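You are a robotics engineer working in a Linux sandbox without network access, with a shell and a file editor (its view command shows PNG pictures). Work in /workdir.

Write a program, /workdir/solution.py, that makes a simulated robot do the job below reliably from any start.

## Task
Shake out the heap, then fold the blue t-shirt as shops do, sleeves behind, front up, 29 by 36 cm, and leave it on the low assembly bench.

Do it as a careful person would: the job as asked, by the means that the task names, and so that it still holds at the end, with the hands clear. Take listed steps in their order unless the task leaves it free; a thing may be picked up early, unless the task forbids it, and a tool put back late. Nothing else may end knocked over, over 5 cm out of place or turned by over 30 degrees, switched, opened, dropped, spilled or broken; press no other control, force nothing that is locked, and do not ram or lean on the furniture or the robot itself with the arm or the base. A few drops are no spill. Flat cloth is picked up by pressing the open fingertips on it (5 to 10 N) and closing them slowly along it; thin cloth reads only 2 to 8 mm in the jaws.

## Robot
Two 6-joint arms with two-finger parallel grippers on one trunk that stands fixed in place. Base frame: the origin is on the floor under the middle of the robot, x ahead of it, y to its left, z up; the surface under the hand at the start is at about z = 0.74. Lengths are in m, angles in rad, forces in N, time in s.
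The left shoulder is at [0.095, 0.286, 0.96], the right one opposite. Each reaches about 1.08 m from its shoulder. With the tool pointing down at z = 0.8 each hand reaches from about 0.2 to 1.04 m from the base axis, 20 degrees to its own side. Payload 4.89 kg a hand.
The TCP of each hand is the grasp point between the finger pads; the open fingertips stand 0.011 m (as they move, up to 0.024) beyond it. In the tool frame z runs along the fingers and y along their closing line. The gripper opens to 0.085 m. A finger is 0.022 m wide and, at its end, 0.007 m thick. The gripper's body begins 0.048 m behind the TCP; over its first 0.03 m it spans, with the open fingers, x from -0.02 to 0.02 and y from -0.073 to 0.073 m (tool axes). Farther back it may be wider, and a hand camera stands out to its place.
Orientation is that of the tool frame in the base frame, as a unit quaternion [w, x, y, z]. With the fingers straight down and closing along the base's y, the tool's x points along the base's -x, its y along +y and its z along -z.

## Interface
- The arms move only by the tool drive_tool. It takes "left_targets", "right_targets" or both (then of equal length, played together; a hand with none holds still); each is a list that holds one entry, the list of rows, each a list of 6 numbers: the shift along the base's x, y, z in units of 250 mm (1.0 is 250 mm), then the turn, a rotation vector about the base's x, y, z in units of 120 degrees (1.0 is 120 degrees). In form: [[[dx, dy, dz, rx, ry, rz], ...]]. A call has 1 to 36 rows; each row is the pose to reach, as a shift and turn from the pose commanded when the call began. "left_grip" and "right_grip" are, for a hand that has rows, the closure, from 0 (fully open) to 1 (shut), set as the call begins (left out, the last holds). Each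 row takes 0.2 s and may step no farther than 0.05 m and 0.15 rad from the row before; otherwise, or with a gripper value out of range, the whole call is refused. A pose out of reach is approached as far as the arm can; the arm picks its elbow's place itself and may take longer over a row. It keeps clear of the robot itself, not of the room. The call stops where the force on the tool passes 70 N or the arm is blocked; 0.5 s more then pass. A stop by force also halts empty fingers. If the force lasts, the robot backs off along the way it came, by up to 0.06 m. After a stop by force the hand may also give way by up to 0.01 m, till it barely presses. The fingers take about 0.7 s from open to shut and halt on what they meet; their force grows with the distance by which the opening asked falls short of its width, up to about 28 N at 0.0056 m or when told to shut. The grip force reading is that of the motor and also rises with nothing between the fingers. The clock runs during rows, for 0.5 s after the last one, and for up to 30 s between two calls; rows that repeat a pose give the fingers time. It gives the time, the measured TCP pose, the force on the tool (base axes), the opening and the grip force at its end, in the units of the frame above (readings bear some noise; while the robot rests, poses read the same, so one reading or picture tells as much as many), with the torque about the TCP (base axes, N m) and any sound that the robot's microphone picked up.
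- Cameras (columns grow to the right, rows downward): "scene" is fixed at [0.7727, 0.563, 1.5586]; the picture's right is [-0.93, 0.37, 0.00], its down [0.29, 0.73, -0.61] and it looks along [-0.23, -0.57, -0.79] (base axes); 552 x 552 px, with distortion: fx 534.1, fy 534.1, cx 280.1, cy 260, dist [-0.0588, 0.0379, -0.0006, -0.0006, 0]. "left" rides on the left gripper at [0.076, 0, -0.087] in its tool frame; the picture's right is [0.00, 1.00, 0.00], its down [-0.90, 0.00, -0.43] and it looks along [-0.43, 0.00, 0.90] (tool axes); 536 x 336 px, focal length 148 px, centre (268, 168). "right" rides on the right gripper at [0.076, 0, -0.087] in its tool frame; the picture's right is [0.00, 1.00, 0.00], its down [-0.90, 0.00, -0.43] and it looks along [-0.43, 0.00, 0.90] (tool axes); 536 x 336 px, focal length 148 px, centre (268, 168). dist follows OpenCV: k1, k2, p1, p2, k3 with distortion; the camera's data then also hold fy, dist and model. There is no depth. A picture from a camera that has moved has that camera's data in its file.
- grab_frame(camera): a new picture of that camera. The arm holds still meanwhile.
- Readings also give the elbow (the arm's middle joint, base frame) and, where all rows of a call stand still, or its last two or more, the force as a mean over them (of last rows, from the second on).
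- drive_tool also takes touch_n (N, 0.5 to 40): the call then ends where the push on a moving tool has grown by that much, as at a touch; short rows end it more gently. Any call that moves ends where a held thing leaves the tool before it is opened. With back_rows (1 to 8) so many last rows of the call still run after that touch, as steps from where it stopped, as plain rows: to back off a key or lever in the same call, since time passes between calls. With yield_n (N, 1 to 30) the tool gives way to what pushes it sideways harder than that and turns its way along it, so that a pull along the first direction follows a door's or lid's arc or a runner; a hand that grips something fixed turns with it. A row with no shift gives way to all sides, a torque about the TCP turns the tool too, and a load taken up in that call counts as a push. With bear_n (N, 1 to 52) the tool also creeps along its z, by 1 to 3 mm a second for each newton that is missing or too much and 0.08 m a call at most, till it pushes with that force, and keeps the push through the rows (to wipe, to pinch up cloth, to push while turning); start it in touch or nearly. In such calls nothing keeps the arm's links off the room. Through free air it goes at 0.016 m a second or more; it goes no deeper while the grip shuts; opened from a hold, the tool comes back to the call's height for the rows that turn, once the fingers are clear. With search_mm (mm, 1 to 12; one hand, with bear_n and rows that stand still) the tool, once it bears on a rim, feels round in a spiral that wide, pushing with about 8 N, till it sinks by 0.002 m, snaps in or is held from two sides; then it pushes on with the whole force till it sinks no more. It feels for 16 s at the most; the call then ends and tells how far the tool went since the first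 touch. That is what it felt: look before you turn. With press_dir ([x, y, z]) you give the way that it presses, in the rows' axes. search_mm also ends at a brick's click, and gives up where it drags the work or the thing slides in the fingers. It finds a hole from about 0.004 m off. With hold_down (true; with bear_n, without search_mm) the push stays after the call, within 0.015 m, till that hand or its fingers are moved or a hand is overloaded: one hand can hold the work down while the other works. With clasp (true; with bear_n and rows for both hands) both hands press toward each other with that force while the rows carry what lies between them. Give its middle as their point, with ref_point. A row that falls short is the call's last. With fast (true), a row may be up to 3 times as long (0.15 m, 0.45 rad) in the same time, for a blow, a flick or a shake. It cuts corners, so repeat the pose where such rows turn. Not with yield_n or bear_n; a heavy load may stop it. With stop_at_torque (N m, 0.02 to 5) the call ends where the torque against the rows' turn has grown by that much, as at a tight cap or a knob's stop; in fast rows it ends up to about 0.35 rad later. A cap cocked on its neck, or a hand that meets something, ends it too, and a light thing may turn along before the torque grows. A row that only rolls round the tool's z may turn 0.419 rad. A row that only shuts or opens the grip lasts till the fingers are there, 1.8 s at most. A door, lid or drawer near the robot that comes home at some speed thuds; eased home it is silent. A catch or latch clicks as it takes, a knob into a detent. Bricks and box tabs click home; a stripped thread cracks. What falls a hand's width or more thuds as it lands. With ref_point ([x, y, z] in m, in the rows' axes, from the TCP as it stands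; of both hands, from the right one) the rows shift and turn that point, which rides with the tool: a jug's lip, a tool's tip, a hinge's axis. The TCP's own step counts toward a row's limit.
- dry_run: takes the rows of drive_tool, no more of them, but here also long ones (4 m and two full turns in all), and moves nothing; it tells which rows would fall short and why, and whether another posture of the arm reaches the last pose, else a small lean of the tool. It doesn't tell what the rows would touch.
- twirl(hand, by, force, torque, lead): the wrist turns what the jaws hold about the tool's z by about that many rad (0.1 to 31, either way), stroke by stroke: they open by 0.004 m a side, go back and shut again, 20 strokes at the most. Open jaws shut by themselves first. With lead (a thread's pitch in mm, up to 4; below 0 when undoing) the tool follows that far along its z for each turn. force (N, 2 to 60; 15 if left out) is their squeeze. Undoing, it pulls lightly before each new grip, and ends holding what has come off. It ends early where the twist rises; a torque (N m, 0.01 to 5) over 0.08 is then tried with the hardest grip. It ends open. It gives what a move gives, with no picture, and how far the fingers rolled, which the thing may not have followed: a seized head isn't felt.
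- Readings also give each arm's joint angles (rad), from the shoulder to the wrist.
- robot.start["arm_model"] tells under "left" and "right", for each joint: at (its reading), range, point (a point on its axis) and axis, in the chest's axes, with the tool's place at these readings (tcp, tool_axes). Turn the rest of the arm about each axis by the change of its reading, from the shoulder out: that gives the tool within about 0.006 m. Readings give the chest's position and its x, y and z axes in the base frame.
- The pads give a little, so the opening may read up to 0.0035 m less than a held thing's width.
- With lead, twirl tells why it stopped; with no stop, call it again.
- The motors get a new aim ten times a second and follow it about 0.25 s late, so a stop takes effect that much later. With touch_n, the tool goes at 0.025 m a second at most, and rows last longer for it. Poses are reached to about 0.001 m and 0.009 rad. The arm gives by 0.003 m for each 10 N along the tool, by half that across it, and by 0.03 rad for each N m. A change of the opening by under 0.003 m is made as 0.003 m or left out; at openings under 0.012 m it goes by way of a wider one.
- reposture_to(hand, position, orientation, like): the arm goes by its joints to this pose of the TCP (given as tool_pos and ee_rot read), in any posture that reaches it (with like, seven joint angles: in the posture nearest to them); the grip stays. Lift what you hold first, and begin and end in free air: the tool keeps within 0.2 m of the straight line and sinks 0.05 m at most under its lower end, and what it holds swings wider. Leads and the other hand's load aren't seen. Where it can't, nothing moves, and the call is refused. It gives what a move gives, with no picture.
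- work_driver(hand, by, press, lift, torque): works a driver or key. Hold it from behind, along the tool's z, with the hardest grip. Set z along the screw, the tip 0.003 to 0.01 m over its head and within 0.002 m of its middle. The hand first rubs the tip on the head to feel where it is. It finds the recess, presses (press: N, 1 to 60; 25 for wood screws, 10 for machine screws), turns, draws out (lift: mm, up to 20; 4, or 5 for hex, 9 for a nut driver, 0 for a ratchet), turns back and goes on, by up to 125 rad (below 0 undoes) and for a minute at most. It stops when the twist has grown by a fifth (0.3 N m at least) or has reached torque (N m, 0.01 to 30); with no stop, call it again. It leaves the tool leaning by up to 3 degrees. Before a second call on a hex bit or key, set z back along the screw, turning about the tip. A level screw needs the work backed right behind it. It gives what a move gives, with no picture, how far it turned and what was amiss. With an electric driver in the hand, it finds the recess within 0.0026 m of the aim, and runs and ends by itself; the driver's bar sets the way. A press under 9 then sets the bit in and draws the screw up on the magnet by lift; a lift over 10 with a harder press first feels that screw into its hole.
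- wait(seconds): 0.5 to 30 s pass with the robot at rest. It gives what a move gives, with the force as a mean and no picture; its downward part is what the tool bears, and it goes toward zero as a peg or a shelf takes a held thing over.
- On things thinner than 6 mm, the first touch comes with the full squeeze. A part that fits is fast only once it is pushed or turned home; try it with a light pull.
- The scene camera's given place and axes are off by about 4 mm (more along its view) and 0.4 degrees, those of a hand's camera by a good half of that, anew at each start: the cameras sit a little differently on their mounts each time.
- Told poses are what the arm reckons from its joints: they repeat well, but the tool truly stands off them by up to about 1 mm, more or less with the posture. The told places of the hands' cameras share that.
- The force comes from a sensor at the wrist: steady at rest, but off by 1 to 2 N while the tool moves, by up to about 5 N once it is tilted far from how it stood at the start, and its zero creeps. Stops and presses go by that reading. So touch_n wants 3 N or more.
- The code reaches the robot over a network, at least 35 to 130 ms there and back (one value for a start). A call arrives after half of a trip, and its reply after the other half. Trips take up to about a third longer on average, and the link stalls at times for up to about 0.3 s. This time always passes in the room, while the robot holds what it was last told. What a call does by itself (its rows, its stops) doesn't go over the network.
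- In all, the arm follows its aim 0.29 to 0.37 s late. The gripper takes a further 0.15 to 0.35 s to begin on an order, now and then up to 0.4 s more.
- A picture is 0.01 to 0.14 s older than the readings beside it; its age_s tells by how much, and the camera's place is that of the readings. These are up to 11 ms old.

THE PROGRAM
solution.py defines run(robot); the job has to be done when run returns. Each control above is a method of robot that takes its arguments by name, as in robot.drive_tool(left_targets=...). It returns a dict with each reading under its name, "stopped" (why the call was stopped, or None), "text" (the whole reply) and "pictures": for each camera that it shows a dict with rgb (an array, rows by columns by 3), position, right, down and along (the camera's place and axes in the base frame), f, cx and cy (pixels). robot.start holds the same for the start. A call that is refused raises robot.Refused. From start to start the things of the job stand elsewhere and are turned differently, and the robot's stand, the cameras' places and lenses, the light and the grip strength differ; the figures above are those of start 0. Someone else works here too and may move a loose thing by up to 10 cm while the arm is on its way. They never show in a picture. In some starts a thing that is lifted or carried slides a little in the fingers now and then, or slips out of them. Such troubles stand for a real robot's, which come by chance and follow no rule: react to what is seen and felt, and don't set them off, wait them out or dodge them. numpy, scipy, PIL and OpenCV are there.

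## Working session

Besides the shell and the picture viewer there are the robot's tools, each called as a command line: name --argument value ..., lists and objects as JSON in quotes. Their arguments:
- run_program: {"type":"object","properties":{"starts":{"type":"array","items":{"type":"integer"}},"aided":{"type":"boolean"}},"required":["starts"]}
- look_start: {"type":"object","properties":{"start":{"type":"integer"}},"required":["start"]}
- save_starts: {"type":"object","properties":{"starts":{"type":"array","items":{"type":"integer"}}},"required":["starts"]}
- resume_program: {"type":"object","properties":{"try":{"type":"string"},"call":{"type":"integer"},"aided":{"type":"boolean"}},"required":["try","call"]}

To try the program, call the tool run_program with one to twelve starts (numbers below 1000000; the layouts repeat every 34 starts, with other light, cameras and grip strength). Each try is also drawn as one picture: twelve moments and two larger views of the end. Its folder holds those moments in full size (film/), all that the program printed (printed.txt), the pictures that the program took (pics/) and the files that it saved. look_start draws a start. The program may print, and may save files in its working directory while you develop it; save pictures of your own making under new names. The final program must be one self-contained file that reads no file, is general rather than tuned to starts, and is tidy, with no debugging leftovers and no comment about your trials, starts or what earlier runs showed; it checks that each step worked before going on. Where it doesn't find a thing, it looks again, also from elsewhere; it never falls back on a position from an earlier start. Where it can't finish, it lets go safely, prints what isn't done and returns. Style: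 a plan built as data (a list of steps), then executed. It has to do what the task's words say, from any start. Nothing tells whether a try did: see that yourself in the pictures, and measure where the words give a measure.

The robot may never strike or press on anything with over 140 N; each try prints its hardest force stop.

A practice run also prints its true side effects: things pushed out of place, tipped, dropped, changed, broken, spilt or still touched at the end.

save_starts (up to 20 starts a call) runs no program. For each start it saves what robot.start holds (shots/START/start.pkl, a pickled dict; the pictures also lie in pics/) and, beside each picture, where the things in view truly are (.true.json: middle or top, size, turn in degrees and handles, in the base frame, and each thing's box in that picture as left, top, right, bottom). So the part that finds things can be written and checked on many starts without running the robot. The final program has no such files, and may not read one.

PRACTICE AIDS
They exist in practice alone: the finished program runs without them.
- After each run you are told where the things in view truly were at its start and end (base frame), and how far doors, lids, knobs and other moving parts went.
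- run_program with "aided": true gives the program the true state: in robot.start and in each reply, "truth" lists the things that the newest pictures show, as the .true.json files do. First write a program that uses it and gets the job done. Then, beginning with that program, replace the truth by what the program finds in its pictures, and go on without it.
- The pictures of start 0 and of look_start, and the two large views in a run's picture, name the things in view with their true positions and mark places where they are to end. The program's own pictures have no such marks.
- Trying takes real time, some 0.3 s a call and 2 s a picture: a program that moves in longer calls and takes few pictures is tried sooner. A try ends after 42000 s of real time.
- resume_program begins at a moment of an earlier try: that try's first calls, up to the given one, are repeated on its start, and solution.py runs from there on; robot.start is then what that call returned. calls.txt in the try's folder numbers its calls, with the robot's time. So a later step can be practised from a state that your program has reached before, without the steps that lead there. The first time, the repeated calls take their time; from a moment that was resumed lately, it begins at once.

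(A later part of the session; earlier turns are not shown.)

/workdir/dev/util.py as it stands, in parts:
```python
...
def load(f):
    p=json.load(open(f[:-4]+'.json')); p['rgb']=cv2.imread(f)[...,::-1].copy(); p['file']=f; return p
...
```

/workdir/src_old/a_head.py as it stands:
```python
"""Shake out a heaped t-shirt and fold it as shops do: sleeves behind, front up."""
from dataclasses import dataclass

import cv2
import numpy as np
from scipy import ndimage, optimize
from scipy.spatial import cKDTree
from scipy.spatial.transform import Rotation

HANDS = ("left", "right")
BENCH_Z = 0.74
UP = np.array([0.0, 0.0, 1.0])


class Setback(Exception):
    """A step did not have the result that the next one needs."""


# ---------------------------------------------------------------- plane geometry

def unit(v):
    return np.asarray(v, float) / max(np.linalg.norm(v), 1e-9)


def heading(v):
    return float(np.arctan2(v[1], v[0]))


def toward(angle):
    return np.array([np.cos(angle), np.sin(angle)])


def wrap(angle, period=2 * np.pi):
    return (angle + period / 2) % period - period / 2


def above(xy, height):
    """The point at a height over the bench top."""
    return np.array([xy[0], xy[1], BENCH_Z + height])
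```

```bash
cd /workdir; python3 - <<'E'
import pickle,numpy as np
for s in (29,20,10,30):
    rec=pickle.load(open(f'runs/010_start{s}/rec.pkl','rb')); st=None; last=-5; lastT=None
    print('start',s)
    for n,name,kw,res in rec:
        if 'left_tool_pos' in res: st=res
        t=next((t for t in res.get('truth') or [] if 'shirt' in t['name']),None)
        if name=='grab_frame' and kw['camera']=='right' and n-last>3 and t:
            last=n; L=np.array(st['left_tool_pos']); oc=np.array(t['own_corners']+[t['neck']])
            print(n,'L',L.round(2),'w%.1f'%(st['left_gripper_width']*1e3),'dist to L',np.linalg.norm(oc-L,axis=1).round(2),'y',oc[:,1].round(2),'x',oc[:,0].round(2),'miny corners',np.array(t['corners'])[:,1].min())
E
cut -c1-215 runs/010_start20/log.txt | sed -n '28,56p;78,104p'
```

```text
start 29
10 L [0.53 0.88 1.19] w5.3 dist to L [0.58 0.45 0.01 0.5  0.36] y [0.52 0.74 0.88 0.67 0.8 ] x [0.6  0.54 0.54 0.49 0.51] miny corners 0.518
23 L [0.53 0.88 1.19] w4.4 dist to L [0.03 0.45 0.56 0.46 0.52] y [0.87 0.94 0.55 0.74 0.62] x [0.54 0.6  0.56 0.54 0.56] miny corners 0.482
38 L [0.53 0.89 1.19] w5.6 dist to L [0.53 0.45 0.03 0.44 0.06] y [0.6  0.88 0.88 0.93 0.91] x [0.47 0.48 0.54 0.57 0.53] miny corners 0.594
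53 L [0.53 0.88 1.19] w3.6 dist to L [0.03 0.44 0.55 0.46 0.51] y [0.87 0.91 0.57 0.78 0.64] x [0.53 0.48 0.61 0.46 0.62] miny corners 0.581
66 L [0.53 0.88 1.19] w4.4 dist to L [0.54 0.46 0.03 0.46 0.08] y [0.58 0.77 0.88 0.93 0.91] x [0.5  0.53 0.53 0.59 0.53] miny corners 0.576
79 L [0.53 0.88 1.19] w3.2 dist to L [0.1  0.23 0.47 0.46 0.49] y [0.95 0.86 0.76 0.7  0.72] x [0.5  0.58 0.56 0.5  0.64] miny corners 0.655
start 20
10 L [0.53 0.81 1.19] w3.6 dist to L [0.5  0.44 0.02 0.51 0.36] y [0.61 0.76 0.81 0.58 0.8 ] x [0.44 0.52 0.53 0.64 0.48] miny corners 0.578
23 L [0.53 0.81 1.19] w5.2 dist to L [0.45 0.49 0.48 0.03 0.33] y [0.75 0.61 0.69 0.79 0.77] x [0.64 0.54 0.42 0.53 0.5 ] miny corners 0.609
36 L [0.53 0.8  1.19] w4.0 dist to L [0.45 0.02 0.47 0.58 0.54] y [0.84 0.8  0.7  0.43 0.5 ] x [0.57 0.53 0.46 0.53 0.5 ] miny corners 0.385
60 L [0.53 0.8  1.19] w2.9 dist to L [0.46 0.49 0.45 0.08 0.22] y [0.69 0.6  0.67 0.79 0.79] x [0.49 0.51 0.53 0.54 0.56] miny corners 0.587
75 L [0.53 0.81 1.19] w4.0 dist to L [0.44 0.02 0.47 0.6  0.53] y [0.83 0.81 0.66 0.41 0.53] x [0.53 0.53 0.47 0.5  0.58] miny corners 0.439
start 10
10 L [0.53 0.88 1.19] w5.3 dist to L [0.56 0.44 0.02 0.49 0.37] y [0.54 0.75 0.87 0.69 0.92] x [0.51 0.57 0.52 0.56 0.51] miny corners 0.536
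23 L [0.53 0.88 1.19] w3.4 dist to L [0.02 0.44 0.57 0.45 0.52] y [0.87 0.94 0.53 0.73 0.59] x [0.52 0.5  0.59 0.48 0.55] miny corners 0.532
36 L [0.53 0.88 1.19] w6.8 dist to L [0.52 0.48 0.24 0.42 0.12] y [0.63 0.71 0.86 0.8  0.86] x [0.59 0.46 0.58 0.53 0.53] miny corners 0.628
49 L [0.53 0.89 1.19] w4.9 dist to L [0.02 0.42 0.58 0.46 0.53] y [0.87 0.79 0.52 0.74 0.58] x [0.53 0.53 0.51 0.51 0.6 ] miny corners 0.516
62 L [0.53 0.88 1.19] w4.6 dist to L [0.55 0.45 0.03 0.47 0.37] y [0.57 0.82 0.87 0.74 0.83] x [0.58 0.5  0.52 0.55 0.54] miny corners 0.552
75 L [0.53 0.88 1.19] w6.5 dist to L [0.48 0.51 0.46 0.16 0.11] y [0.72 0.64 0.88 0.88 0.86] x [0.45 0.5  0.41 0.55 0.46] miny corners 0.636
88 L [0.53 0.88 1.19] w4.2 dist to L [0.44 0.02 0.46 0.57 0.54] y [0.76 0.87 0.72 0.54 0.56] x [0.58 0.52 0.48 0.45 0.54] miny corners 0.501
start 30
10 L [0.53 0.92 1.19] w4.7 dist to L [0.06 0.44 0.47 0.32 0.45] y [0.94 0.85 0.79 0.91 0.92] x [0.56 0.53 0.5  0.54 0.46] miny corners 0.791
25 L [0.53 0.93 1.19] w4.7 dist to L [0.18 0.19 0.46 0.45 0.46] y [0.98 0.9  0.83 0.99 0.88] x [0.53 0.55 0.57 0.55 0.44] miny corners 0.804
40 L [0.53 0.92 1.19] w9.1 dist to L [0.07 0.34 0.05 0.34 0.42] y [0.92 0.85 0.92 0.88 0.96] x [0.5  0.47 0.5  0.53 0.46] miny corners 0.828
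55 L [0.53 0.92 1.19] w3.1 dist to L [0.39 0.04 0.44 0.47 0.5 ] y [0.89 0.91 0.9  0.8  0.69] x [0.54 0.54 0.49 0.61 0.46] miny corners 0.684
70 L [0.53 0.92 1.19] w4.4 dist to L [0.47 0.45 0.34 0.29 0.02] y [0.75 0.85 0.93 0.94 0.91] x [0.52 0.53 0.57 0.47 0.53] miny corners 0.738
85 L [0.53 0.92 1.19] w7.3 dist to L [0.48 0.45 0.17 0.46 0.1 ] y [0.79 0.8  0.89 0.91 0.9 ] x [0.43 0.57 0.55 0.42 0.54] miny corners 0.792
27 [1839] t=55.3 survey n=5 L(0.580 0.407 1.360) w85.2 F(-0.4 -0.2 -0.5) R(0.420 -0.340 1.100) w85.2 F(0.0 0.4 -0.1) 
28 pic left survey (0.16, [[0.636, 0.752, 0.754], [0.543, 0.612, 0.742], [0.423, 0.69, 0.741], [0.527, 0.701, 0.791]], [0.474, 0.74, 0.776])
29 [1907] t=58.6 pinch n=8 L(0.550 0.628 0.768) w50.4 F(0.1 -0.2 -0.1) 
30 [1955] t=59.9 pinch n=3 L(0.551 0.628 0.763) w50.8 F(-0.4 -0.9 5.3) 
31 [2152] t=65.5 pinch n=1 L(0.550 0.629 0.766) w4.4 F(-0.4 0.1 6.6) 
32 [2247] t=68.8 lift n=12 L(0.530 0.143 1.636) w4.0 F(-0.2 -0.7 -2.6) 
33 [2348] t=72.0 shake n=8 L(0.530 0.143 1.636) w4.4 F(-0.5 -0.6 -2.4) 
34 [2460] t=75.7 carry n=11 L(0.530 0.803 1.191) w4.0 F(-0.2 0.2 -0.9) 
35 [2538] t=78.2 pinch_trail_end n=5 R(0.500 0.222 1.019) w85.2 F(0.3 0.4 0.2) 
36 pic right pinch_trail_end (0.25, [[0.566, 0.837, 0.744], [0.529, 0.796, 1.175], [0.46, 0.703, 0.741], [0.53, 0.432, 0.742]], [0.501, 0.498, 0.746])
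37 [2620] t=81.0 pinch_trail_end/pinch n=5 R(0.623 0.409 0.768) w50.4 F(1.5 1.0 1.2) 
38 [2654] t=82.2 pinch_trail_end/pinch n=3 R(0.624 0.409 0.766) w50.4 F(0.9 0.0 6.5) 
39 [2744] t=84.7 pinch_trail_end/pinch n=1 R(0.624 0.410 0.769) w6.8 F(0.1 0.1 6.8) 
40 [2871] t=88.0 spread/lift n=8 L(0.486 0.699 1.330) w4.0 F(-0.5 -0.1 -0.7) R(0.486 0.122 1.325) w6.4 F(-0.3 0.1 -0.4) 
41 [3013] t=92.5 spread/stretch/carry n=5 L(0.486 0.795 1.329) w3.2 F(0.0 -3.0 -0.9) R(0.486 0.026 1.325) w6.4 F(0.3 1.9 -0.5) 
42 [3053] t=94.0 spread/stretch/carry n=1 L(0.485 0.790 1.329) w2.3 F(-0.3 -1.4 -0.8) R(0.486 0.033 1.326) w6.4 F(-0.1 1.6 -0.8) 
43 [3126] t=96.7 shake n=8 L(0.485 0.789 1.329) w2.3 F(-0.6 -1.4 -1.3) R(0.486 0.033 1.325) w6.4 F(-0.1 1.7 0.0) 
44 [3244] t=100.7 lay n=14 L(0.923 0.774 0.790) w2.3 F(-0.2 0.0 -0.1) R(0.922 0.123 0.791) w6.4 F(1.0 0.3 2.4) 
45 [3284] t=102.2 release n=1 L(0.923 0.774 0.790) w40.4 F(-0.1 -0.1 0.0) R(0.922 0.123 0.790) w40.4 F(1.0 0.4 1.8) 
46 [3308] t=103.6 release n=3 L(0.924 0.774 0.940) w40.4 F(-1.3 0.3 0.2) R(0.922 0.123 0.870) w40.4 F(1.4 0.2 2.4) 
47 [3316] t=106.5 survey n=6 L(0.582 0.405 1.359) w84.8 F(-0.7 0.5 -0.9) R(0.420 -0.340 1.099) w85.2 F(-0.3 0.4 0.1) 
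48 pic left survey (0.54, [[0.565, 0.529, 0.745], [0.914, 0.795, 0.758], [0.486, 0.439, 0.746], [0.885, 0.098, 0.755]], [0.734, 0.156, 0.742])
49 [3323] t=108.5 survey n=1 L(0.579 0.407 1.361) w84.8 F(0.1 -0.1 -0.7) R(0.421 -0.340 1.100) w85.2 F(-0.5 -0.2 0.1) 
50 pic left survey (0.54, [[0.565, 0.529, 0.745], [0.914, 0.795, 0.758], [0.486, 0.439, 0.746], [0.885, 0.098, 0.755]], [0.734, 0.156, 0.742])
51 [3327] t=109.7 survey n=1 L(0.580 0.405 1.361) w84.8 F(0.0 -0.1 -0.3) R(0.419 -0.340 1.100) w85.2 F(-0.2 0.1 0.3) 
52 pic left survey (0.54, [[0.565, 0.529, 0.745], [0.914, 0.795, 0.758], [0.486, 0.439, 0.746], [0.885, 0.098, 0.755]], [0.734, 0.156, 0.742])
53 [3345] t=112.5 pinch n=9 L(0.966 0.109 0.767) w50.1 F(0.3 -0.1 -0.2) 
54 [3377] t=113.7 pinch n=3 L(0.966 0.109 0.763) w50.4 F(-1.9 0.8 8.1) 
55 [3428] t=115.6 pinch n=1 L(0.966 0.109 0.766) w2.9 F(-2.8 1.0 7.7) 
77 [4671] t=163.5 pinch_trail_end/pinch n=3 R(0.519 0.425 0.765) w50.8 F(-0.1 0.5 7.0) 
78 [4830] t=169.2 pinch_trail_end/pinch n=1 R(0.518 0.425 0.768) w4.4 F(0.4 1.1 6.8) 
79 [4947] t=172.3 spread/lift n=8 L(0.486 0.694 1.329) w4.0 F(-0.4 -0.4 -1.2) R(0.486 0.130 1.325) w4.4 F(-0.3 0.9 -0.2) 
80 [5083] t=177.8 spread/stretch/carry n=6 L(0.486 0.796 1.329) w2.9 F(-0.2 -1.8 -1.0) R(0.486 0.028 1.325) w4.4 F(0.2 1.7 -0.3) 
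81 [5103] t=178.6 spread/stretch/carry n=1 L(0.486 0.791 1.328) w2.9 F(0.5 -1.3 -0.8) R(0.486 0.033 1.325) w4.4 F(-0.3 1.5 -0.4) 
82 [5175] t=181.3 shake n=8 L(0.486 0.790 1.329) w2.9 F(0.2 -1.3 -0.9) R(0.485 0.033 1.325) w4.4 F(-0.6 1.7 -0.9) 
83 [5309] t=185.9 lay n=14 L(0.919 0.773 0.790) w2.9 F(-0.6 -0.2 0.0) R(0.919 0.130 0.790) w4.4 F(0.8 0.7 1.6) 
84 [5346] t=187.4 release n=1 L(0.919 0.773 0.790) w40.0 F(-0.7 -0.1 0.1) R(0.919 0.130 0.790) w40.4 F(0.8 0.8 1.3) 
85 [5354] t=188.8 release n=3 L(0.919 0.773 0.941) w40.0 F(-1.1 0.1 0.2) R(0.919 0.131 0.870) w40.4 F(0.9 0.4 1.9) 
86 [5362] t=191.7 survey n=6 L(0.581 0.409 1.359) w85.2 F(-0.8 0.3 -0.7) R(0.422 -0.340 1.101) w85.2 F(-0.6 -0.1 0.2) 
87 pic left survey (0.62, [[0.629, 0.544, 0.743], [0.911, 0.804, 0.756], [0.465, 0.57, 0.741], [0.937, 0.116, 0.744]], [0.582, 0.235, 0.742])
88 [5403] t=195.7 pinch n=10 L(0.469 0.456 0.768) w50.4 F(-0.3 0.2 -0.3) R(0.944 0.128 0.775) w50.4 F(1.3 0.4 2.8) 
89 [5439] t=196.9 pinch n=3 L(0.468 0.456 0.763) w50.4 F(-0.5 -0.6 4.0) R(0.944 0.128 0.774) w50.4 F(0.9 0.3 2.2) 
90 [5642] t=203.0 pinch n=1 L(0.470 0.457 0.767) w4.8 F(-1.0 -0.4 5.0) R(0.948 0.129 0.789) w0.0 F(1.6 0.1 2.4) STOP stopped in row 1 (right hand): the arm was blocked (forearm on somethi 
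91 [5758] t=205.7 let_go n=9 R(0.419 -0.340 1.100) w50.1 F(-0.5 -0.4 0.1) 
92 [5807] t=206.8 let_go/carry n=2 L(0.469 0.457 0.819) w4.8 F(0.2 0.2 -0.4) 
93 [5859] t=208.2 let_go/release n=1 L(0.469 0.457 0.819) w40.0 F(0.1 0.0 -0.1) 
94 [5865] t=209.5 let_go/release n=3 L(0.469 0.457 0.940) w40.0 F(-0.1 0.5 -0.9) 
95 [5878] t=212.0 survey n=4 L(0.580 0.405 1.361) w85.2 F(-0.3 0.4 -0.2) R(0.418 -0.340 1.100) w84.8 F(-0.5 -0.3 -0.2) 
96 pic left survey (0.62, [[0.625, 0.539, 0.744], [0.877, 0.817, 0.754], [0.445, 0.549, 0.741], [0.928, 0.11, 0.743]], [0.575, 0.239, 0.742])
97 [5934] t=216.0 pinch n=10 L(0.458 0.473 0.768) w50.4 F(-0.2 0.2 0.4) R(0.936 0.124 0.782) w50.1 F(1.5 0.2 3.0) 
98 [5975] t=217.3 pinch n=3 L(0.457 0.474 0.763) w50.4 F(0.2 0.4 2.1) R(0.937 0.122 0.780) w50.1 F(1.6 0.6 3.0) 
99 [6164] t=221.2 pinch n=1 L(0.459 0.474 0.766) w4.8 F(-0.9 -0.5 3.4) R(0.941 0.127 0.801) w0.0 F(1.0 0.0 2.7) STOP stopped in row 1 (right hand): the arm was blocked (forearm on somethi 
100 [6295] t=224.8 let_go n=9 R(0.421 -0.341 1.100) w50.1 F(-1.1 -0.2 0.8) 
101 [6363] t=226.7 let_go/carry n=2 L(0.459 0.474 0.819) w4.8 F(0.3 -0.2 -0.6) 
   # Traceback (most recent call last):
  File "solution.py", line 823, in work
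```

View /workdir/runs/010_start20/film.png

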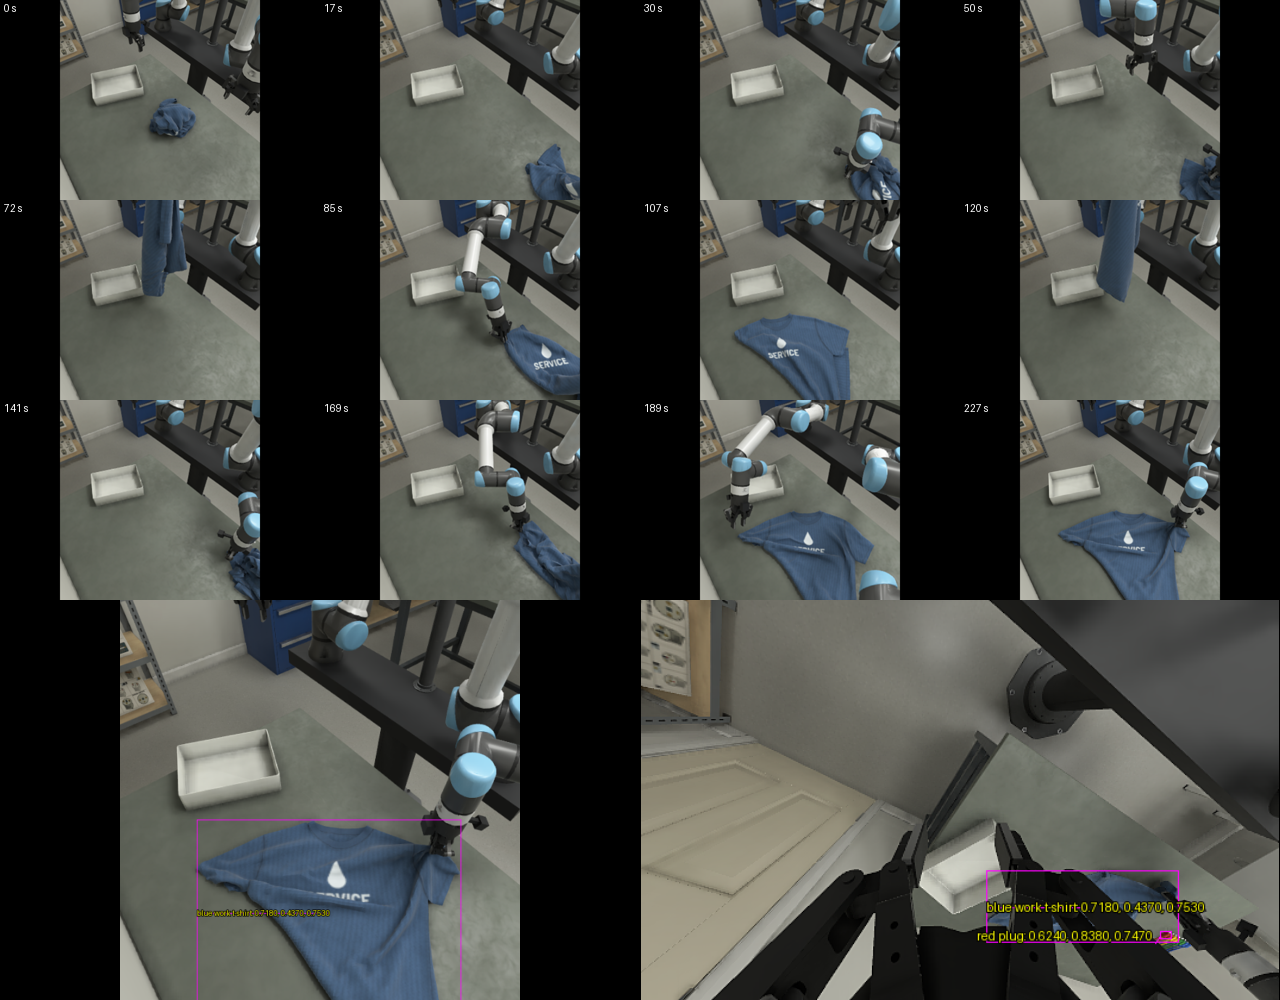

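```bash
cd /workdir; ls; wc -l src/*.py dev/*.py; cat src/a_head.py src/b_kin.py
```

```text
build.sh
dev
pics
runs
shots
solution.py
src
src_old
start0
v
   43 src/a_head.py
  108 src/b_kin.py
  120 src/c_motion.py
  160 src/d_view.py
  172 src/e_work.py
  231 src/f_plan.py
   43 dev/chain.py
   11 dev/chain2.py
   18 dev/chain3.py
   13 dev/e1.py
   20 dev/e2.py
   69 dev/e3.py
   35 dev/e4.py
   27 dev/e5.py
   51 dev/feas.py
   24 dev/feas2.py
   15 dev/fitbody.py
   35 dev/fitcol.py
   30 dev/fitcol2.py
   21 dev/hang.py
   21 dev/heaps.py
   68 dev/lib0.py
   34 dev/mock0.py
   65 dev/mock1.py
   11 dev/mont.py
   16 dev/overview.py
   30 dev/p1.py
   15 dev/p2.py
   22 dev/p3.py
   42 dev/proxy.py
   34 dev/util.py
   12 dev/v10.py
   13 dev/v11.py
   11 dev/v5.py
   20 dev/v5b.py
    9 dev/v8.py
   11 dev/v9.py
    6 dev/var.py
 1686 total
"""Shake out a heaped t-shirt and fold it as shops do: sleeves behind, front up."""
from collections import Counter
from dataclasses import dataclass
from typing import Callable

import cv2
import numpy as np
from scipy import ndimage
from scipy.spatial import cKDTree
from scipy.spatial.transform import Rotation

HANDS = ("left", "right")
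BENCH_Z, BENCH_DEPTH, TOTE_HEIGHT = 0.74, 0.8, 0.075
UP = np.array([0.0, 0.0, 1.0])


class Setback(Exception):
    """A step did not have the result that the next one needs."""


# ---------------------------------------------------------------- plane geometry

def unit(v):
    return np.asarray(v, float) / max(np.linalg.norm(v), 1e-9)


def heading(v):
    return float(np.arctan2(v[1], v[0]))


def toward(angle):
    return np.array([np.cos(angle), np.sin(angle)])


def wrap(angle, period=2 * np.pi):
    return (angle + period / 2) % period - period / 2


def above(xy, height):
    """The point at a height over the bench top."""
    return np.array([xy[0], xy[1], BENCH_Z + height])


# ---------------------------------------------------------------- arm geometry

SIDE = {"left": 1.0, "right": -1.0}
ARM_BASE = {hand: np.array([0.06, 0.42 * SIDE[hand], 0.96]) for hand in HANDS}
UPPER_ARM, FOREARM, WRIST_OFFSET, WRIST_LINK, TOOL_LENGTH = 0.425, 0.3922, 0.1335, 0.0999, 0.2422
ARM_RADII = np.repeat([0.068, 0.092, 0.057, 0.101, 0.068, 0.05, 0.042, 0.054], [1, 1, 6, 1, 2, 5, 4, 2])
ARM_CLEARANCES = (0.07, 0.05, 0.03)
MAX_TWIST = 2.0
GRIPPER_SPHERES = np.array([(0.076, 0, -0.1, 0.028), (0, 0.055, -0.065, 0.02), (0, -0.055, -0.065, 0.02),
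                            (0, 0, -0.11, 0.04), (0, 0, -0.17, 0.045), (0, 0, -0.24, 0.06)])
FINGERS_DOWN = Rotation.from_matrix(np.diag([-1.0, 1.0, -1.0]))
LEANS = np.array([(a, b, 0.0) for a in range(-15, 16) for b in range(-15, 16) if np.hypot(a, b) <= 15]) * 0.08


def tool_turn(yaw=0.0, lean=0.0):
    """Fingers down and closing across the direction yaw, their tips swung toward it by lean."""
    return Rotation.from_euler("ZY", np.stack(np.broadcast_arrays(yaw, np.negative(lean)), -1)) * FINGERS_DOWN


def yaw_of(turn):
    return heading(turn.apply([0.0, 1.0, 0.0])) - np.pi / 2


def outward(hand, position):
    return heading(position[:2] - ARM_BASE[hand][:2])


def postures(hand, position, turns):
    """For each turn of the tool at a position: whether it is reached with ease, and spheres that cover the arm."""
    def dot(a, b):
        return np.sum(a * b, axis=-1, keepdims=True)

    mirror = np.array([1.0, SIDE[hand], 1.0])
    axes = turns.as_matrix().reshape(-1, 3, 3)
    tool_x, tool_z = axes[:, :, 0] * mirror, axes[:, :, 2] * mirror
    tcp = (position - ARM_BASE[hand]) * mirror
    wrist = tcp - TOOL_LENGTH * tool_z
    radius = np.hypot(wrist[:, :1], wrist[:, 1:2])
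    pan = np.arctan2(wrist[:, 1:2], wrist[:, :1]) + np.arcsin(np.minimum(WRIST_OFFSET / radius, 1.0))
    ahead = np.hstack([np.cos(pan), np.sin(pan), 0 * pan])
    aside = np.cross(UP, ahead)
    link = dot(tool_z, ahead) * UP - tool_z[:, 2:] * ahead
    link /= np.sqrt(dot(link, link)) + 1e-9
    offset = WRIST_OFFSET * aside
    forearm_end = wrist - WRIST_LINK * link + offset
    span = np.sqrt(dot(forearm_end, forearm_end))
    roll = np.arctan2(dot(link, np.cross(tool_x, tool_z)), -dot(link, tool_x))
    bend = np.arccos(np.clip((UPPER_ARM ** 2 + span ** 2 - FOREARM ** 2) / (2 * UPPER_ARM * span), -1, 1))
    slope = np.arctan2(forearm_end[:, 2:], dot(forearm_end, ahead)) + bend
    elbow = UPPER_ARM * (np.cos(slope) * ahead + np.sin(slope) * UP)
    reached = ((radius > 0.27) & (wrist[:, :1] > 0.19) & (np.abs(dot(tool_z, aside)) < 0.92)
               & (span > 0.19) & (span < 0.803) & (np.abs(roll) < 2.9))
    spheres = ([-0.3 * offset, -1.15 * offset] + [part * elbow - offset for part in np.linspace(0.15, 0.9, 6)]
               + [elbow - part * offset for part in (1.15, 0.55)]
               + [elbow + part * (forearm_end - elbow) for part in np.linspace(0, 1, 5)]
               + [forearm_end - offset / 2, forearm_end - offset - 0.02 * link]
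               + [wrist + along * tool_z for along in (-0.025, 0.03, 0.08, 0.13, 0.18)])
    return reached[:, 0], np.stack(spheres, axis=1) * mirror + ARM_BASE[hand]


def cheapest_turns(options, clearance):
    """Of each hand's (position, turns, costs), the pair that is reached and keeps the arms apart, or None."""
    usable = []
    for hand in HANDS:
        position, turns, costs = options[hand]
        reached, spheres = postures(hand, position, turns)
        order = np.argsort(costs)
        order = order[reached[order] | (len(costs) == 1)]
        usable.append((order, costs[order], spheres[order]))
    (left, left_costs, left_spheres), (right, right_costs, right_spheres) = usable
    limits = (ARM_RADII[:, None] + ARM_RADII + clearance) ** 2
    best, least = None, np.inf
    for index, cost, spheres in zip(left, left_costs, left_spheres):
        others = right_spheres[:np.searchsorted(right_costs, least - cost)]
        if not len(others):
            break
        gaps = np.sum(others ** 2, axis=2, keepdims=True) + np.sum(spheres ** 2, axis=1) - 2 * others @ spheres.T
        clear = np.flatnonzero(np.all(gaps > limits, axis=(1, 2)))
        if len(clear):
            best, least = (index, right[clear[0]]), cost + right_costs[clear[0]]
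    return best and {hand: options[hand][1][index] for hand, index in zip(HANDS, best)}


def crowding(position, turns, right_bound):
    """For each turn, how deep the gripper and its camera come into the bench or a tote beyond right_bound."""
    centres = position + GRIPPER_SPHERES[:, :3] @ turns.as_matrix().transpose(0, 2, 1)
    over_bench = centres[..., 2] - GRIPPER_SPHERES[:, 3] - BENCH_Z
    off_tote = np.maximum(over_bench - TOTE_HEIGHT, centres[..., 1] - GRIPPER_SPHERES[:, 3] - right_bound)
    return np.maximum(0.01 - np.minimum(over_bench, off_tote), 0).max(axis=1)


def fixed_option(position, turn):
    return position, Rotation.concatenate([turn]), np.zeros(1)


def lean_options(position, turn):
    return position, Rotation.from_rotvec(LEANS) * turn, np.sum(LEANS ** 2, axis=1)


def pinch_options(hand, xy, closing):
    """Turns that put both fingertips on the bench at xy, the cheapest upright and closing along a direction."""
    off, lean = (grid.ravel() for grid in np.meshgrid(np.arange(24) * np.pi / 12, np.arange(-8, 8) * 0.1))
    yaw = closing + np.pi / 2 + off
    twist = np.abs(wrap(yaw - outward(hand, xy)))
    costs = 0.25 * wrap(off, np.pi) ** 2 + lean ** 2 + 0.012 * twist ** 2
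    return above(xy, 0.02), tool_turn(yaw, lean)[twist < MAX_TWIST], costs[twist < MAX_TWIST]
```

```bash
cd /workdir; cat src/c_motion.py src/d_view.py
```

```text
# ---------------------------------------------------------------- moving the hands

ROW_TIME, ROW_SHIFT, ROW_TURN, MAX_ROWS = 0.2, 0.25, np.radians(120), 36
PLAIN_ROW, FAST_ROW = (0.049, 0.14), (0.148, 0.43)
FULL_OPENING, EMPTY_OPENING = 0.085, 0.0012


@dataclass
class Waypoint:
    position: np.ndarray
    turn: Rotation
    speed: float = 0.45


class Arms:
    """Both arms, driven through waypoints in the base frame."""

    def __init__(self, robot):
        self.robot = robot
        self.readings = robot.start
        self.right_bound = -np.inf

    def position(self, hand):
        return np.array(self.readings[hand + "_tool_pos"], float)

    def turn(self, hand):
        return Rotation.from_quat(np.roll(self.readings[hand + "_ee_rot"], -1))

    def poses(self, hands):
        return {hand: (self.position(hand), self.turn(hand)) for hand in hands}

    def distance_to(self, poses):
        return max(np.linalg.norm(self.position(hand) - position) for hand, (position, _) in poses.items())

    def holds(self, hand):
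        return EMPTY_OPENING < self.readings[hand + "_gripper_width"] < 0.03

    def picture(self, camera):
        return self.robot.grab_frame(camera=camera)["pictures"][camera]

    def drive(self, rows, openings=None, **options):
        """One call of drive_tool; gives the reason if it stopped early."""
        for hand in rows:
            options[hand + "_targets"] = [np.asarray(rows[hand], float).tolist()]
        for hand, opening in (openings or {}).items():
            options[hand + "_grip"] = 1.0 - opening / FULL_OPENING
        try:
            self.readings = self.robot.drive_tool(**options)
        except self.robot.Refused as refusal:
            raise Setback(f"a move was refused: {refusal}") from refusal
        return self.readings["stopped"]

    def stay(self, hands, rows, opening=None, **options):
        openings = None if opening is None else dict.fromkeys(hands, opening)
        return self.drive({hand: np.zeros((rows, 6)) for hand in hands}, openings, **options)

    def choose(self, options):
        """The cheapest turns for the hands that have options, while any other hand stays where it is."""
        options = {hand: (position, turns, costs + 40 * crowding(position, turns, self.right_bound))
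                   for hand, (position, turns, costs) in options.items()}
        options = {hand: options.get(hand) or fixed_option(self.position(hand), self.turn(hand)) for hand in HANDS}
        return next(filter(None, (cheapest_turns(options, clearance) for clearance in ARM_CLEARANCES)), None)

    def leaned(self, poses):
        """The poses, with the tools leaning as far as reach and the room between the arms demand."""
        turns = self.choose({hand: lean_options(*pose) for hand, pose in poses.items()})
        return {hand: (position, turns[hand] if turns else turn) for hand, (position, turn) in poses.items()}

    def poses_along(self, routes, limits):
        """Row by row, the poses of the hands on routes of equally many waypoints."""
        poses = [self.poses(routes)]
        for leg in zip(*routes.values()):
            goal = {hand: (w.position, w.turn) for hand, w in zip(routes, leg)}
            step = min(w.speed for w in leg) * ROW_TIME
            for pose in between(poses[-1], self.leaned(goal), step, 0.8 * limits[1]):
                poses += between(poses[-1], self.leaned(pose), *limits)
        return poses

    def follow(self, routes, openings=None, touch=None):
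        """Move the hands together through their waypoints, or with touch until they meet that force."""
        options, limits = ({"touch_n": touch}, PLAIN_ROW) if touch else ({"fast": True}, FAST_ROW)
        poses, shortfalls = self.poses_along(routes, limits), 0
        while len(poses) > 1:
            rows = rows_of_call(poses)
            count = min(map(len, rows.values()))
            stopped = self.drive(rows, openings, **options)
            if stopped and touch:
                return
            if stopped or shortfalls > 3:
                raise Setback(stopped or "a hand does not get to its place")
            if self.distance_to(poses[count]) > 0.015:
                shortfalls += 1
                count = min(np.argmin([self.distance_to(pose) for pose in poses[:count + 1]]) + 2, len(poses) - 1)
                here = self.poses(routes)
                poses[count:count + 1] = [here] + between(here, poses[count], *limits)
            poses, openings = poses[count:], None


def rows_of_call(poses):
    """As many of the poses after the first as one call takes, as rows of drive_tool."""
    rows = {hand: [] for hand in poses[0]}
    for pose in poses[1:MAX_ROWS + 1]:
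        for hand, (position, turn) in poses[0].items():
            rows[hand].append(np.r_[(pose[hand][0] - position) / ROW_SHIFT,
                                    (pose[hand][1] * turn.inv()).as_rotvec() / ROW_TURN])
        if any(np.linalg.norm(rows[hand][-1][3:]) > 1.2 for hand in rows):
            break
    return rows


def between(start, goal, step, turn_step):
    """Evenly spaced poses of the hands after start, up to and with goal."""
    shifts = {hand: goal[hand][0] - start[hand][0] for hand in goal}
    turns = {hand: (goal[hand][1] * start[hand][1].inv()).as_rotvec() for hand in goal}
    count = int(np.ceil(max(max(np.linalg.norm(shifts[hand]) / step, np.linalg.norm(turns[hand]) / turn_step, 1)
                            for hand in goal)))
    return [{hand: (start[hand][0] + part * shifts[hand], Rotation.from_rotvec(part * turns[hand]) * start[hand][1])
             for hand in goal} for part in np.arange(1, count + 1) / count]


# ---------------------------------------------------------------- seeing the bench

CELL = 0.004
GRID = np.stack(np.meshgrid(np.arange(0.1, 1.25, CELL), np.arange(-0.6, 1.3, CELL), indexing="ij"), axis=-1)
OWN_FINGERS = np.array([(20, 336), (114, 229), (170, 222), (201, 183), (227, 183), (220, 232), (212, 252), (323, 252),
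                        (315, 232), (309, 183), (335, 183), (365, 222), (421, 229), (516, 336)], np.int32)


def onto_bench(pictures, height=0.005):
    """Hand camera pictures as one view of GRID from above: its colours, and where it has any."""
    colours, seen = np.zeros(GRID.shape[:2] + (3,), np.float32), np.zeros(GRID.shape[:2], bool)
    for picture in pictures:
        rays = np.dstack([GRID, np.full(seen.shape, BENCH_Z + height)]) - picture["position"]
        depth = np.maximum(rays @ picture["along"], 1e-3)
        column, row = ((picture[centre] - 0.5 + picture["f"] * (rays @ picture[axis]) / depth).astype(np.float32)
                       for centre, axis in (("cx", "right"), ("cy", "down")))
        free = cv2.fillPoly(np.ones(picture["rgb"].shape[:2], np.float32), [OWN_FINGERS], 0)
        fresh = (cv2.remap(free, column, row, cv2.INTER_LINEAR) > 0.99) & ~seen
        colours[fresh] = cv2.remap(picture["rgb"].astype(np.float32), column, row, cv2.INTER_LINEAR)[fresh]
        seen |= fresh
    return colours, seen


def within(x_range, y_range):
    return np.all((GRID > [x_range[0], y_range[0]]) & (GRID < [x_range[1], y_range[1]]), axis=-1)


def largest(mask, counted=True):
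    """The connected part of a mask that has the most counted cells."""
    labels, _ = ndimage.label(mask)
    sizes = np.bincount(labels[mask & counted], minlength=1)
    return mask & (labels == np.argmax(sizes))


@dataclass
class Lane:
    """The free stretch of the bench: the x of its near edge and the y of the nearest things to the right and left."""
    near: float
    right: float
    left: float

    def at(self, ahead, aside):
        """The place so far from the near edge and from the right bound."""
        return np.array([self.near + ahead, self.right + aside])

    def contains(self, xy, margin):
        x, y = np.moveaxis(xy, -1, 0)
        return ((x > self.near + 0.01) & (x < self.near + BENCH_DEPTH - 0.08)
                & (y > self.right + margin) & (y < self.left - margin))


class View:
    """What hand camera pictures show on the bench: the cloth, its white print and the free lane."""

    def __init__(self, pictures):
        self.camera = pictures[0]["position"]
        colours, self.seen = onto_bench(pictures)
        red, green, blue = np.moveaxis(np.log(cv2.GaussianBlur(colours, (0, 0), 0.7) + 6), -1, 0)
        middle = self.seen & within((0.36, 0.95), (-0.1, 0.8))
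        if not middle.any():
            raise Setback("the bench is not in view")
        plain = middle & (blue - red < np.percentile((blue - red)[middle], 15) + 0.15)
        self.blueness, self.greenness, self.brightness = (
            channel - np.median(channel[plain]) for channel in (blue - red, green - (red + blue) / 2, green))
        bluish = ndimage.binary_opening(self.seen & (self.blueness > 0.22), np.ones((3, 3)))
        pale = self.seen & (self.brightness > 0.25)
        cloth = largest(bluish, middle)
        self.cloth = ndimage.binary_fill_holes(cloth | (pale & ndimage.binary_closing(cloth, np.ones((17, 17)))))
        self.print = GRID[self.cloth & pale]
        self.cells = GRID[self.cloth]
        self.area = len(self.cells) * CELL ** 2
        self.outline = GRID[self.cloth & ~ndimage.binary_erosion(self.cloth)]
        self.tree = cKDTree(self.cells)
        self.shows_print = len(self.print) * CELL ** 2 > 0.004

    def shows_all_cloth(self):
        return self.area > 0.02 and self.seen[ndimage.binary_dilation(self.cloth, iterations=2)].all()

    def pointedness(self, points, radius):
        """The share of a disc round each point that is free of cloth: 0.5 at an edge, 0.75 at a square corner."""
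        return 1 - self.tree.query_ball_point(points, radius, return_length=True) * CELL ** 2 / (np.pi * radius ** 2)

    def corner(self, direction, points=None):
        """The pointed place of the outline that lies farthest in a direction."""
        points = self.outline if points is None else points
        return points[np.argmax(points @ unit(direction) + 0.08 * self.pointedness(points, 0.04))]

    def inside(self, tip, depth=0.022):
        """The place on the cloth a little way in from a tip."""
        return tip + depth * unit(self.cells[self.tree.query_ball_point(tip, 0.05)].mean(axis=0) - tip)

    def near_edge(self):
        """The x of the last straight line across the view before the plain bench top begins."""
        bare = (ndimage.binary_erosion(self.seen, iterations=3) & within((0.15, 0.48), (-0.1, 0.8))
                & ~ndimage.binary_dilation(self.cloth, iterations=8))
        steps = sum(np.abs(ndimage.uniform_filter1d(np.roll(channel, -2, 0) - np.roll(channel, 2, 0), 15, axis=1))
                    for channel in (self.brightness, self.blueness))
        share = np.sum((steps > 0.05) & bare, axis=1) / np.maximum(np.sum(bare, axis=1), 60)
        return max(GRID[share >= 0.6, 0, 0], default=None)

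    def lane(self, near):
        """White things are taken to be as high as a tote, and so to stand nearer to the camera than they seem."""
        others = (ndimage.binary_erosion(self.seen & ~self.cloth, iterations=5)
                  & within((near + 0.03, near + BENCH_DEPTH - 0.06), (-1, 2)))
        coloured = others & ((np.abs(self.blueness) > 0.2) | (np.abs(self.greenness) > 0.1))
        darkest = ndimage.minimum_filter(np.where(others, self.brightness, np.inf), 13)
        brightest = ndimage.maximum_filter(np.where(others, self.brightness, -np.inf), 13)
        white = (others & (self.brightness > np.maximum(np.maximum(darkest + 0.3, brightest - 0.12), 0.3))
                 & ~ndimage.binary_dilation(coloured, iterations=8))
        ys, middle = GRID[0, :, 1], self.camera[1]
        nearer = 1 - TOTE_HEIGHT / (self.camera[2] - BENCH_Z)
        taken = np.r_[ys[coloured.sum(axis=0) >= 3], middle + nearer * (ys[white.sum(axis=0) >= 3] - middle)]
        return Lane(near, max(taken[taken < middle], default=middle - 0.5),
                    min(taken[taken > middle], default=middle + 0.5))


class Sheet:
    """The cloth measured from its near end: v runs from the middle of that end away from the robot, u to the left."""

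    def __init__(self, view):
        self.across = np.array([0.0, 1.0])
        for _ in range(2):
            self.along = np.array([self.across[1], -self.across[0]])
            self.corners = {hand: view.corner(SIDE[hand] * self.across - self.along) for hand in HANDS}
            self.across = unit(self.corners["left"] - self.corners["right"])
        self.along = np.array([self.across[1], -self.across[0]])
        self.origin = (self.corners["left"] + self.corners["right"]) / 2
        self.u, self.v = self.local(view.cells).T
        self.length = self.v.max()
        self.end_width = np.linalg.norm(self.corners["left"] - self.corners["right"])
        self.print = self.local(view.print).mean(axis=0) if view.shows_print else None

    def local(self, points):
        return (points - self.origin) @ np.array([self.across, self.along]).T

    def place(self, u, v):
        return self.origin + u * self.across + v * self.along

    def sides(self, v):
        """The u of the right and the left edge."""
        return span(self.u[np.abs(self.v - v) < CELL])

    def ends(self, u):
        """The v of the near and the far edge."""
        return span(self.v[np.abs(self.u - u) < CELL])

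    def widths(self, start, end):
        return np.array([np.diff(self.sides(v))[0] for v in np.arange(start, end, 0.02)])

    def has_square_end(self):
        """Whether the near end is straight, faces the robot and has parallel sides."""
        sags = [self.ends(u)[0] for u in np.linspace(-0.4, 0.4, 9) * self.end_width]
        flare = self.widths(0.05, 0.26) - self.end_width
        return bool(self.along[0] > 0.9 and np.all(np.abs(sags) < 0.035) and np.all((flare > -0.04) & (flare < 0.1)))


def span(values):
    return (values.min() - CELL / 4, values.max() + CELL / 4) if len(values) else (np.nan, np.nan)
```

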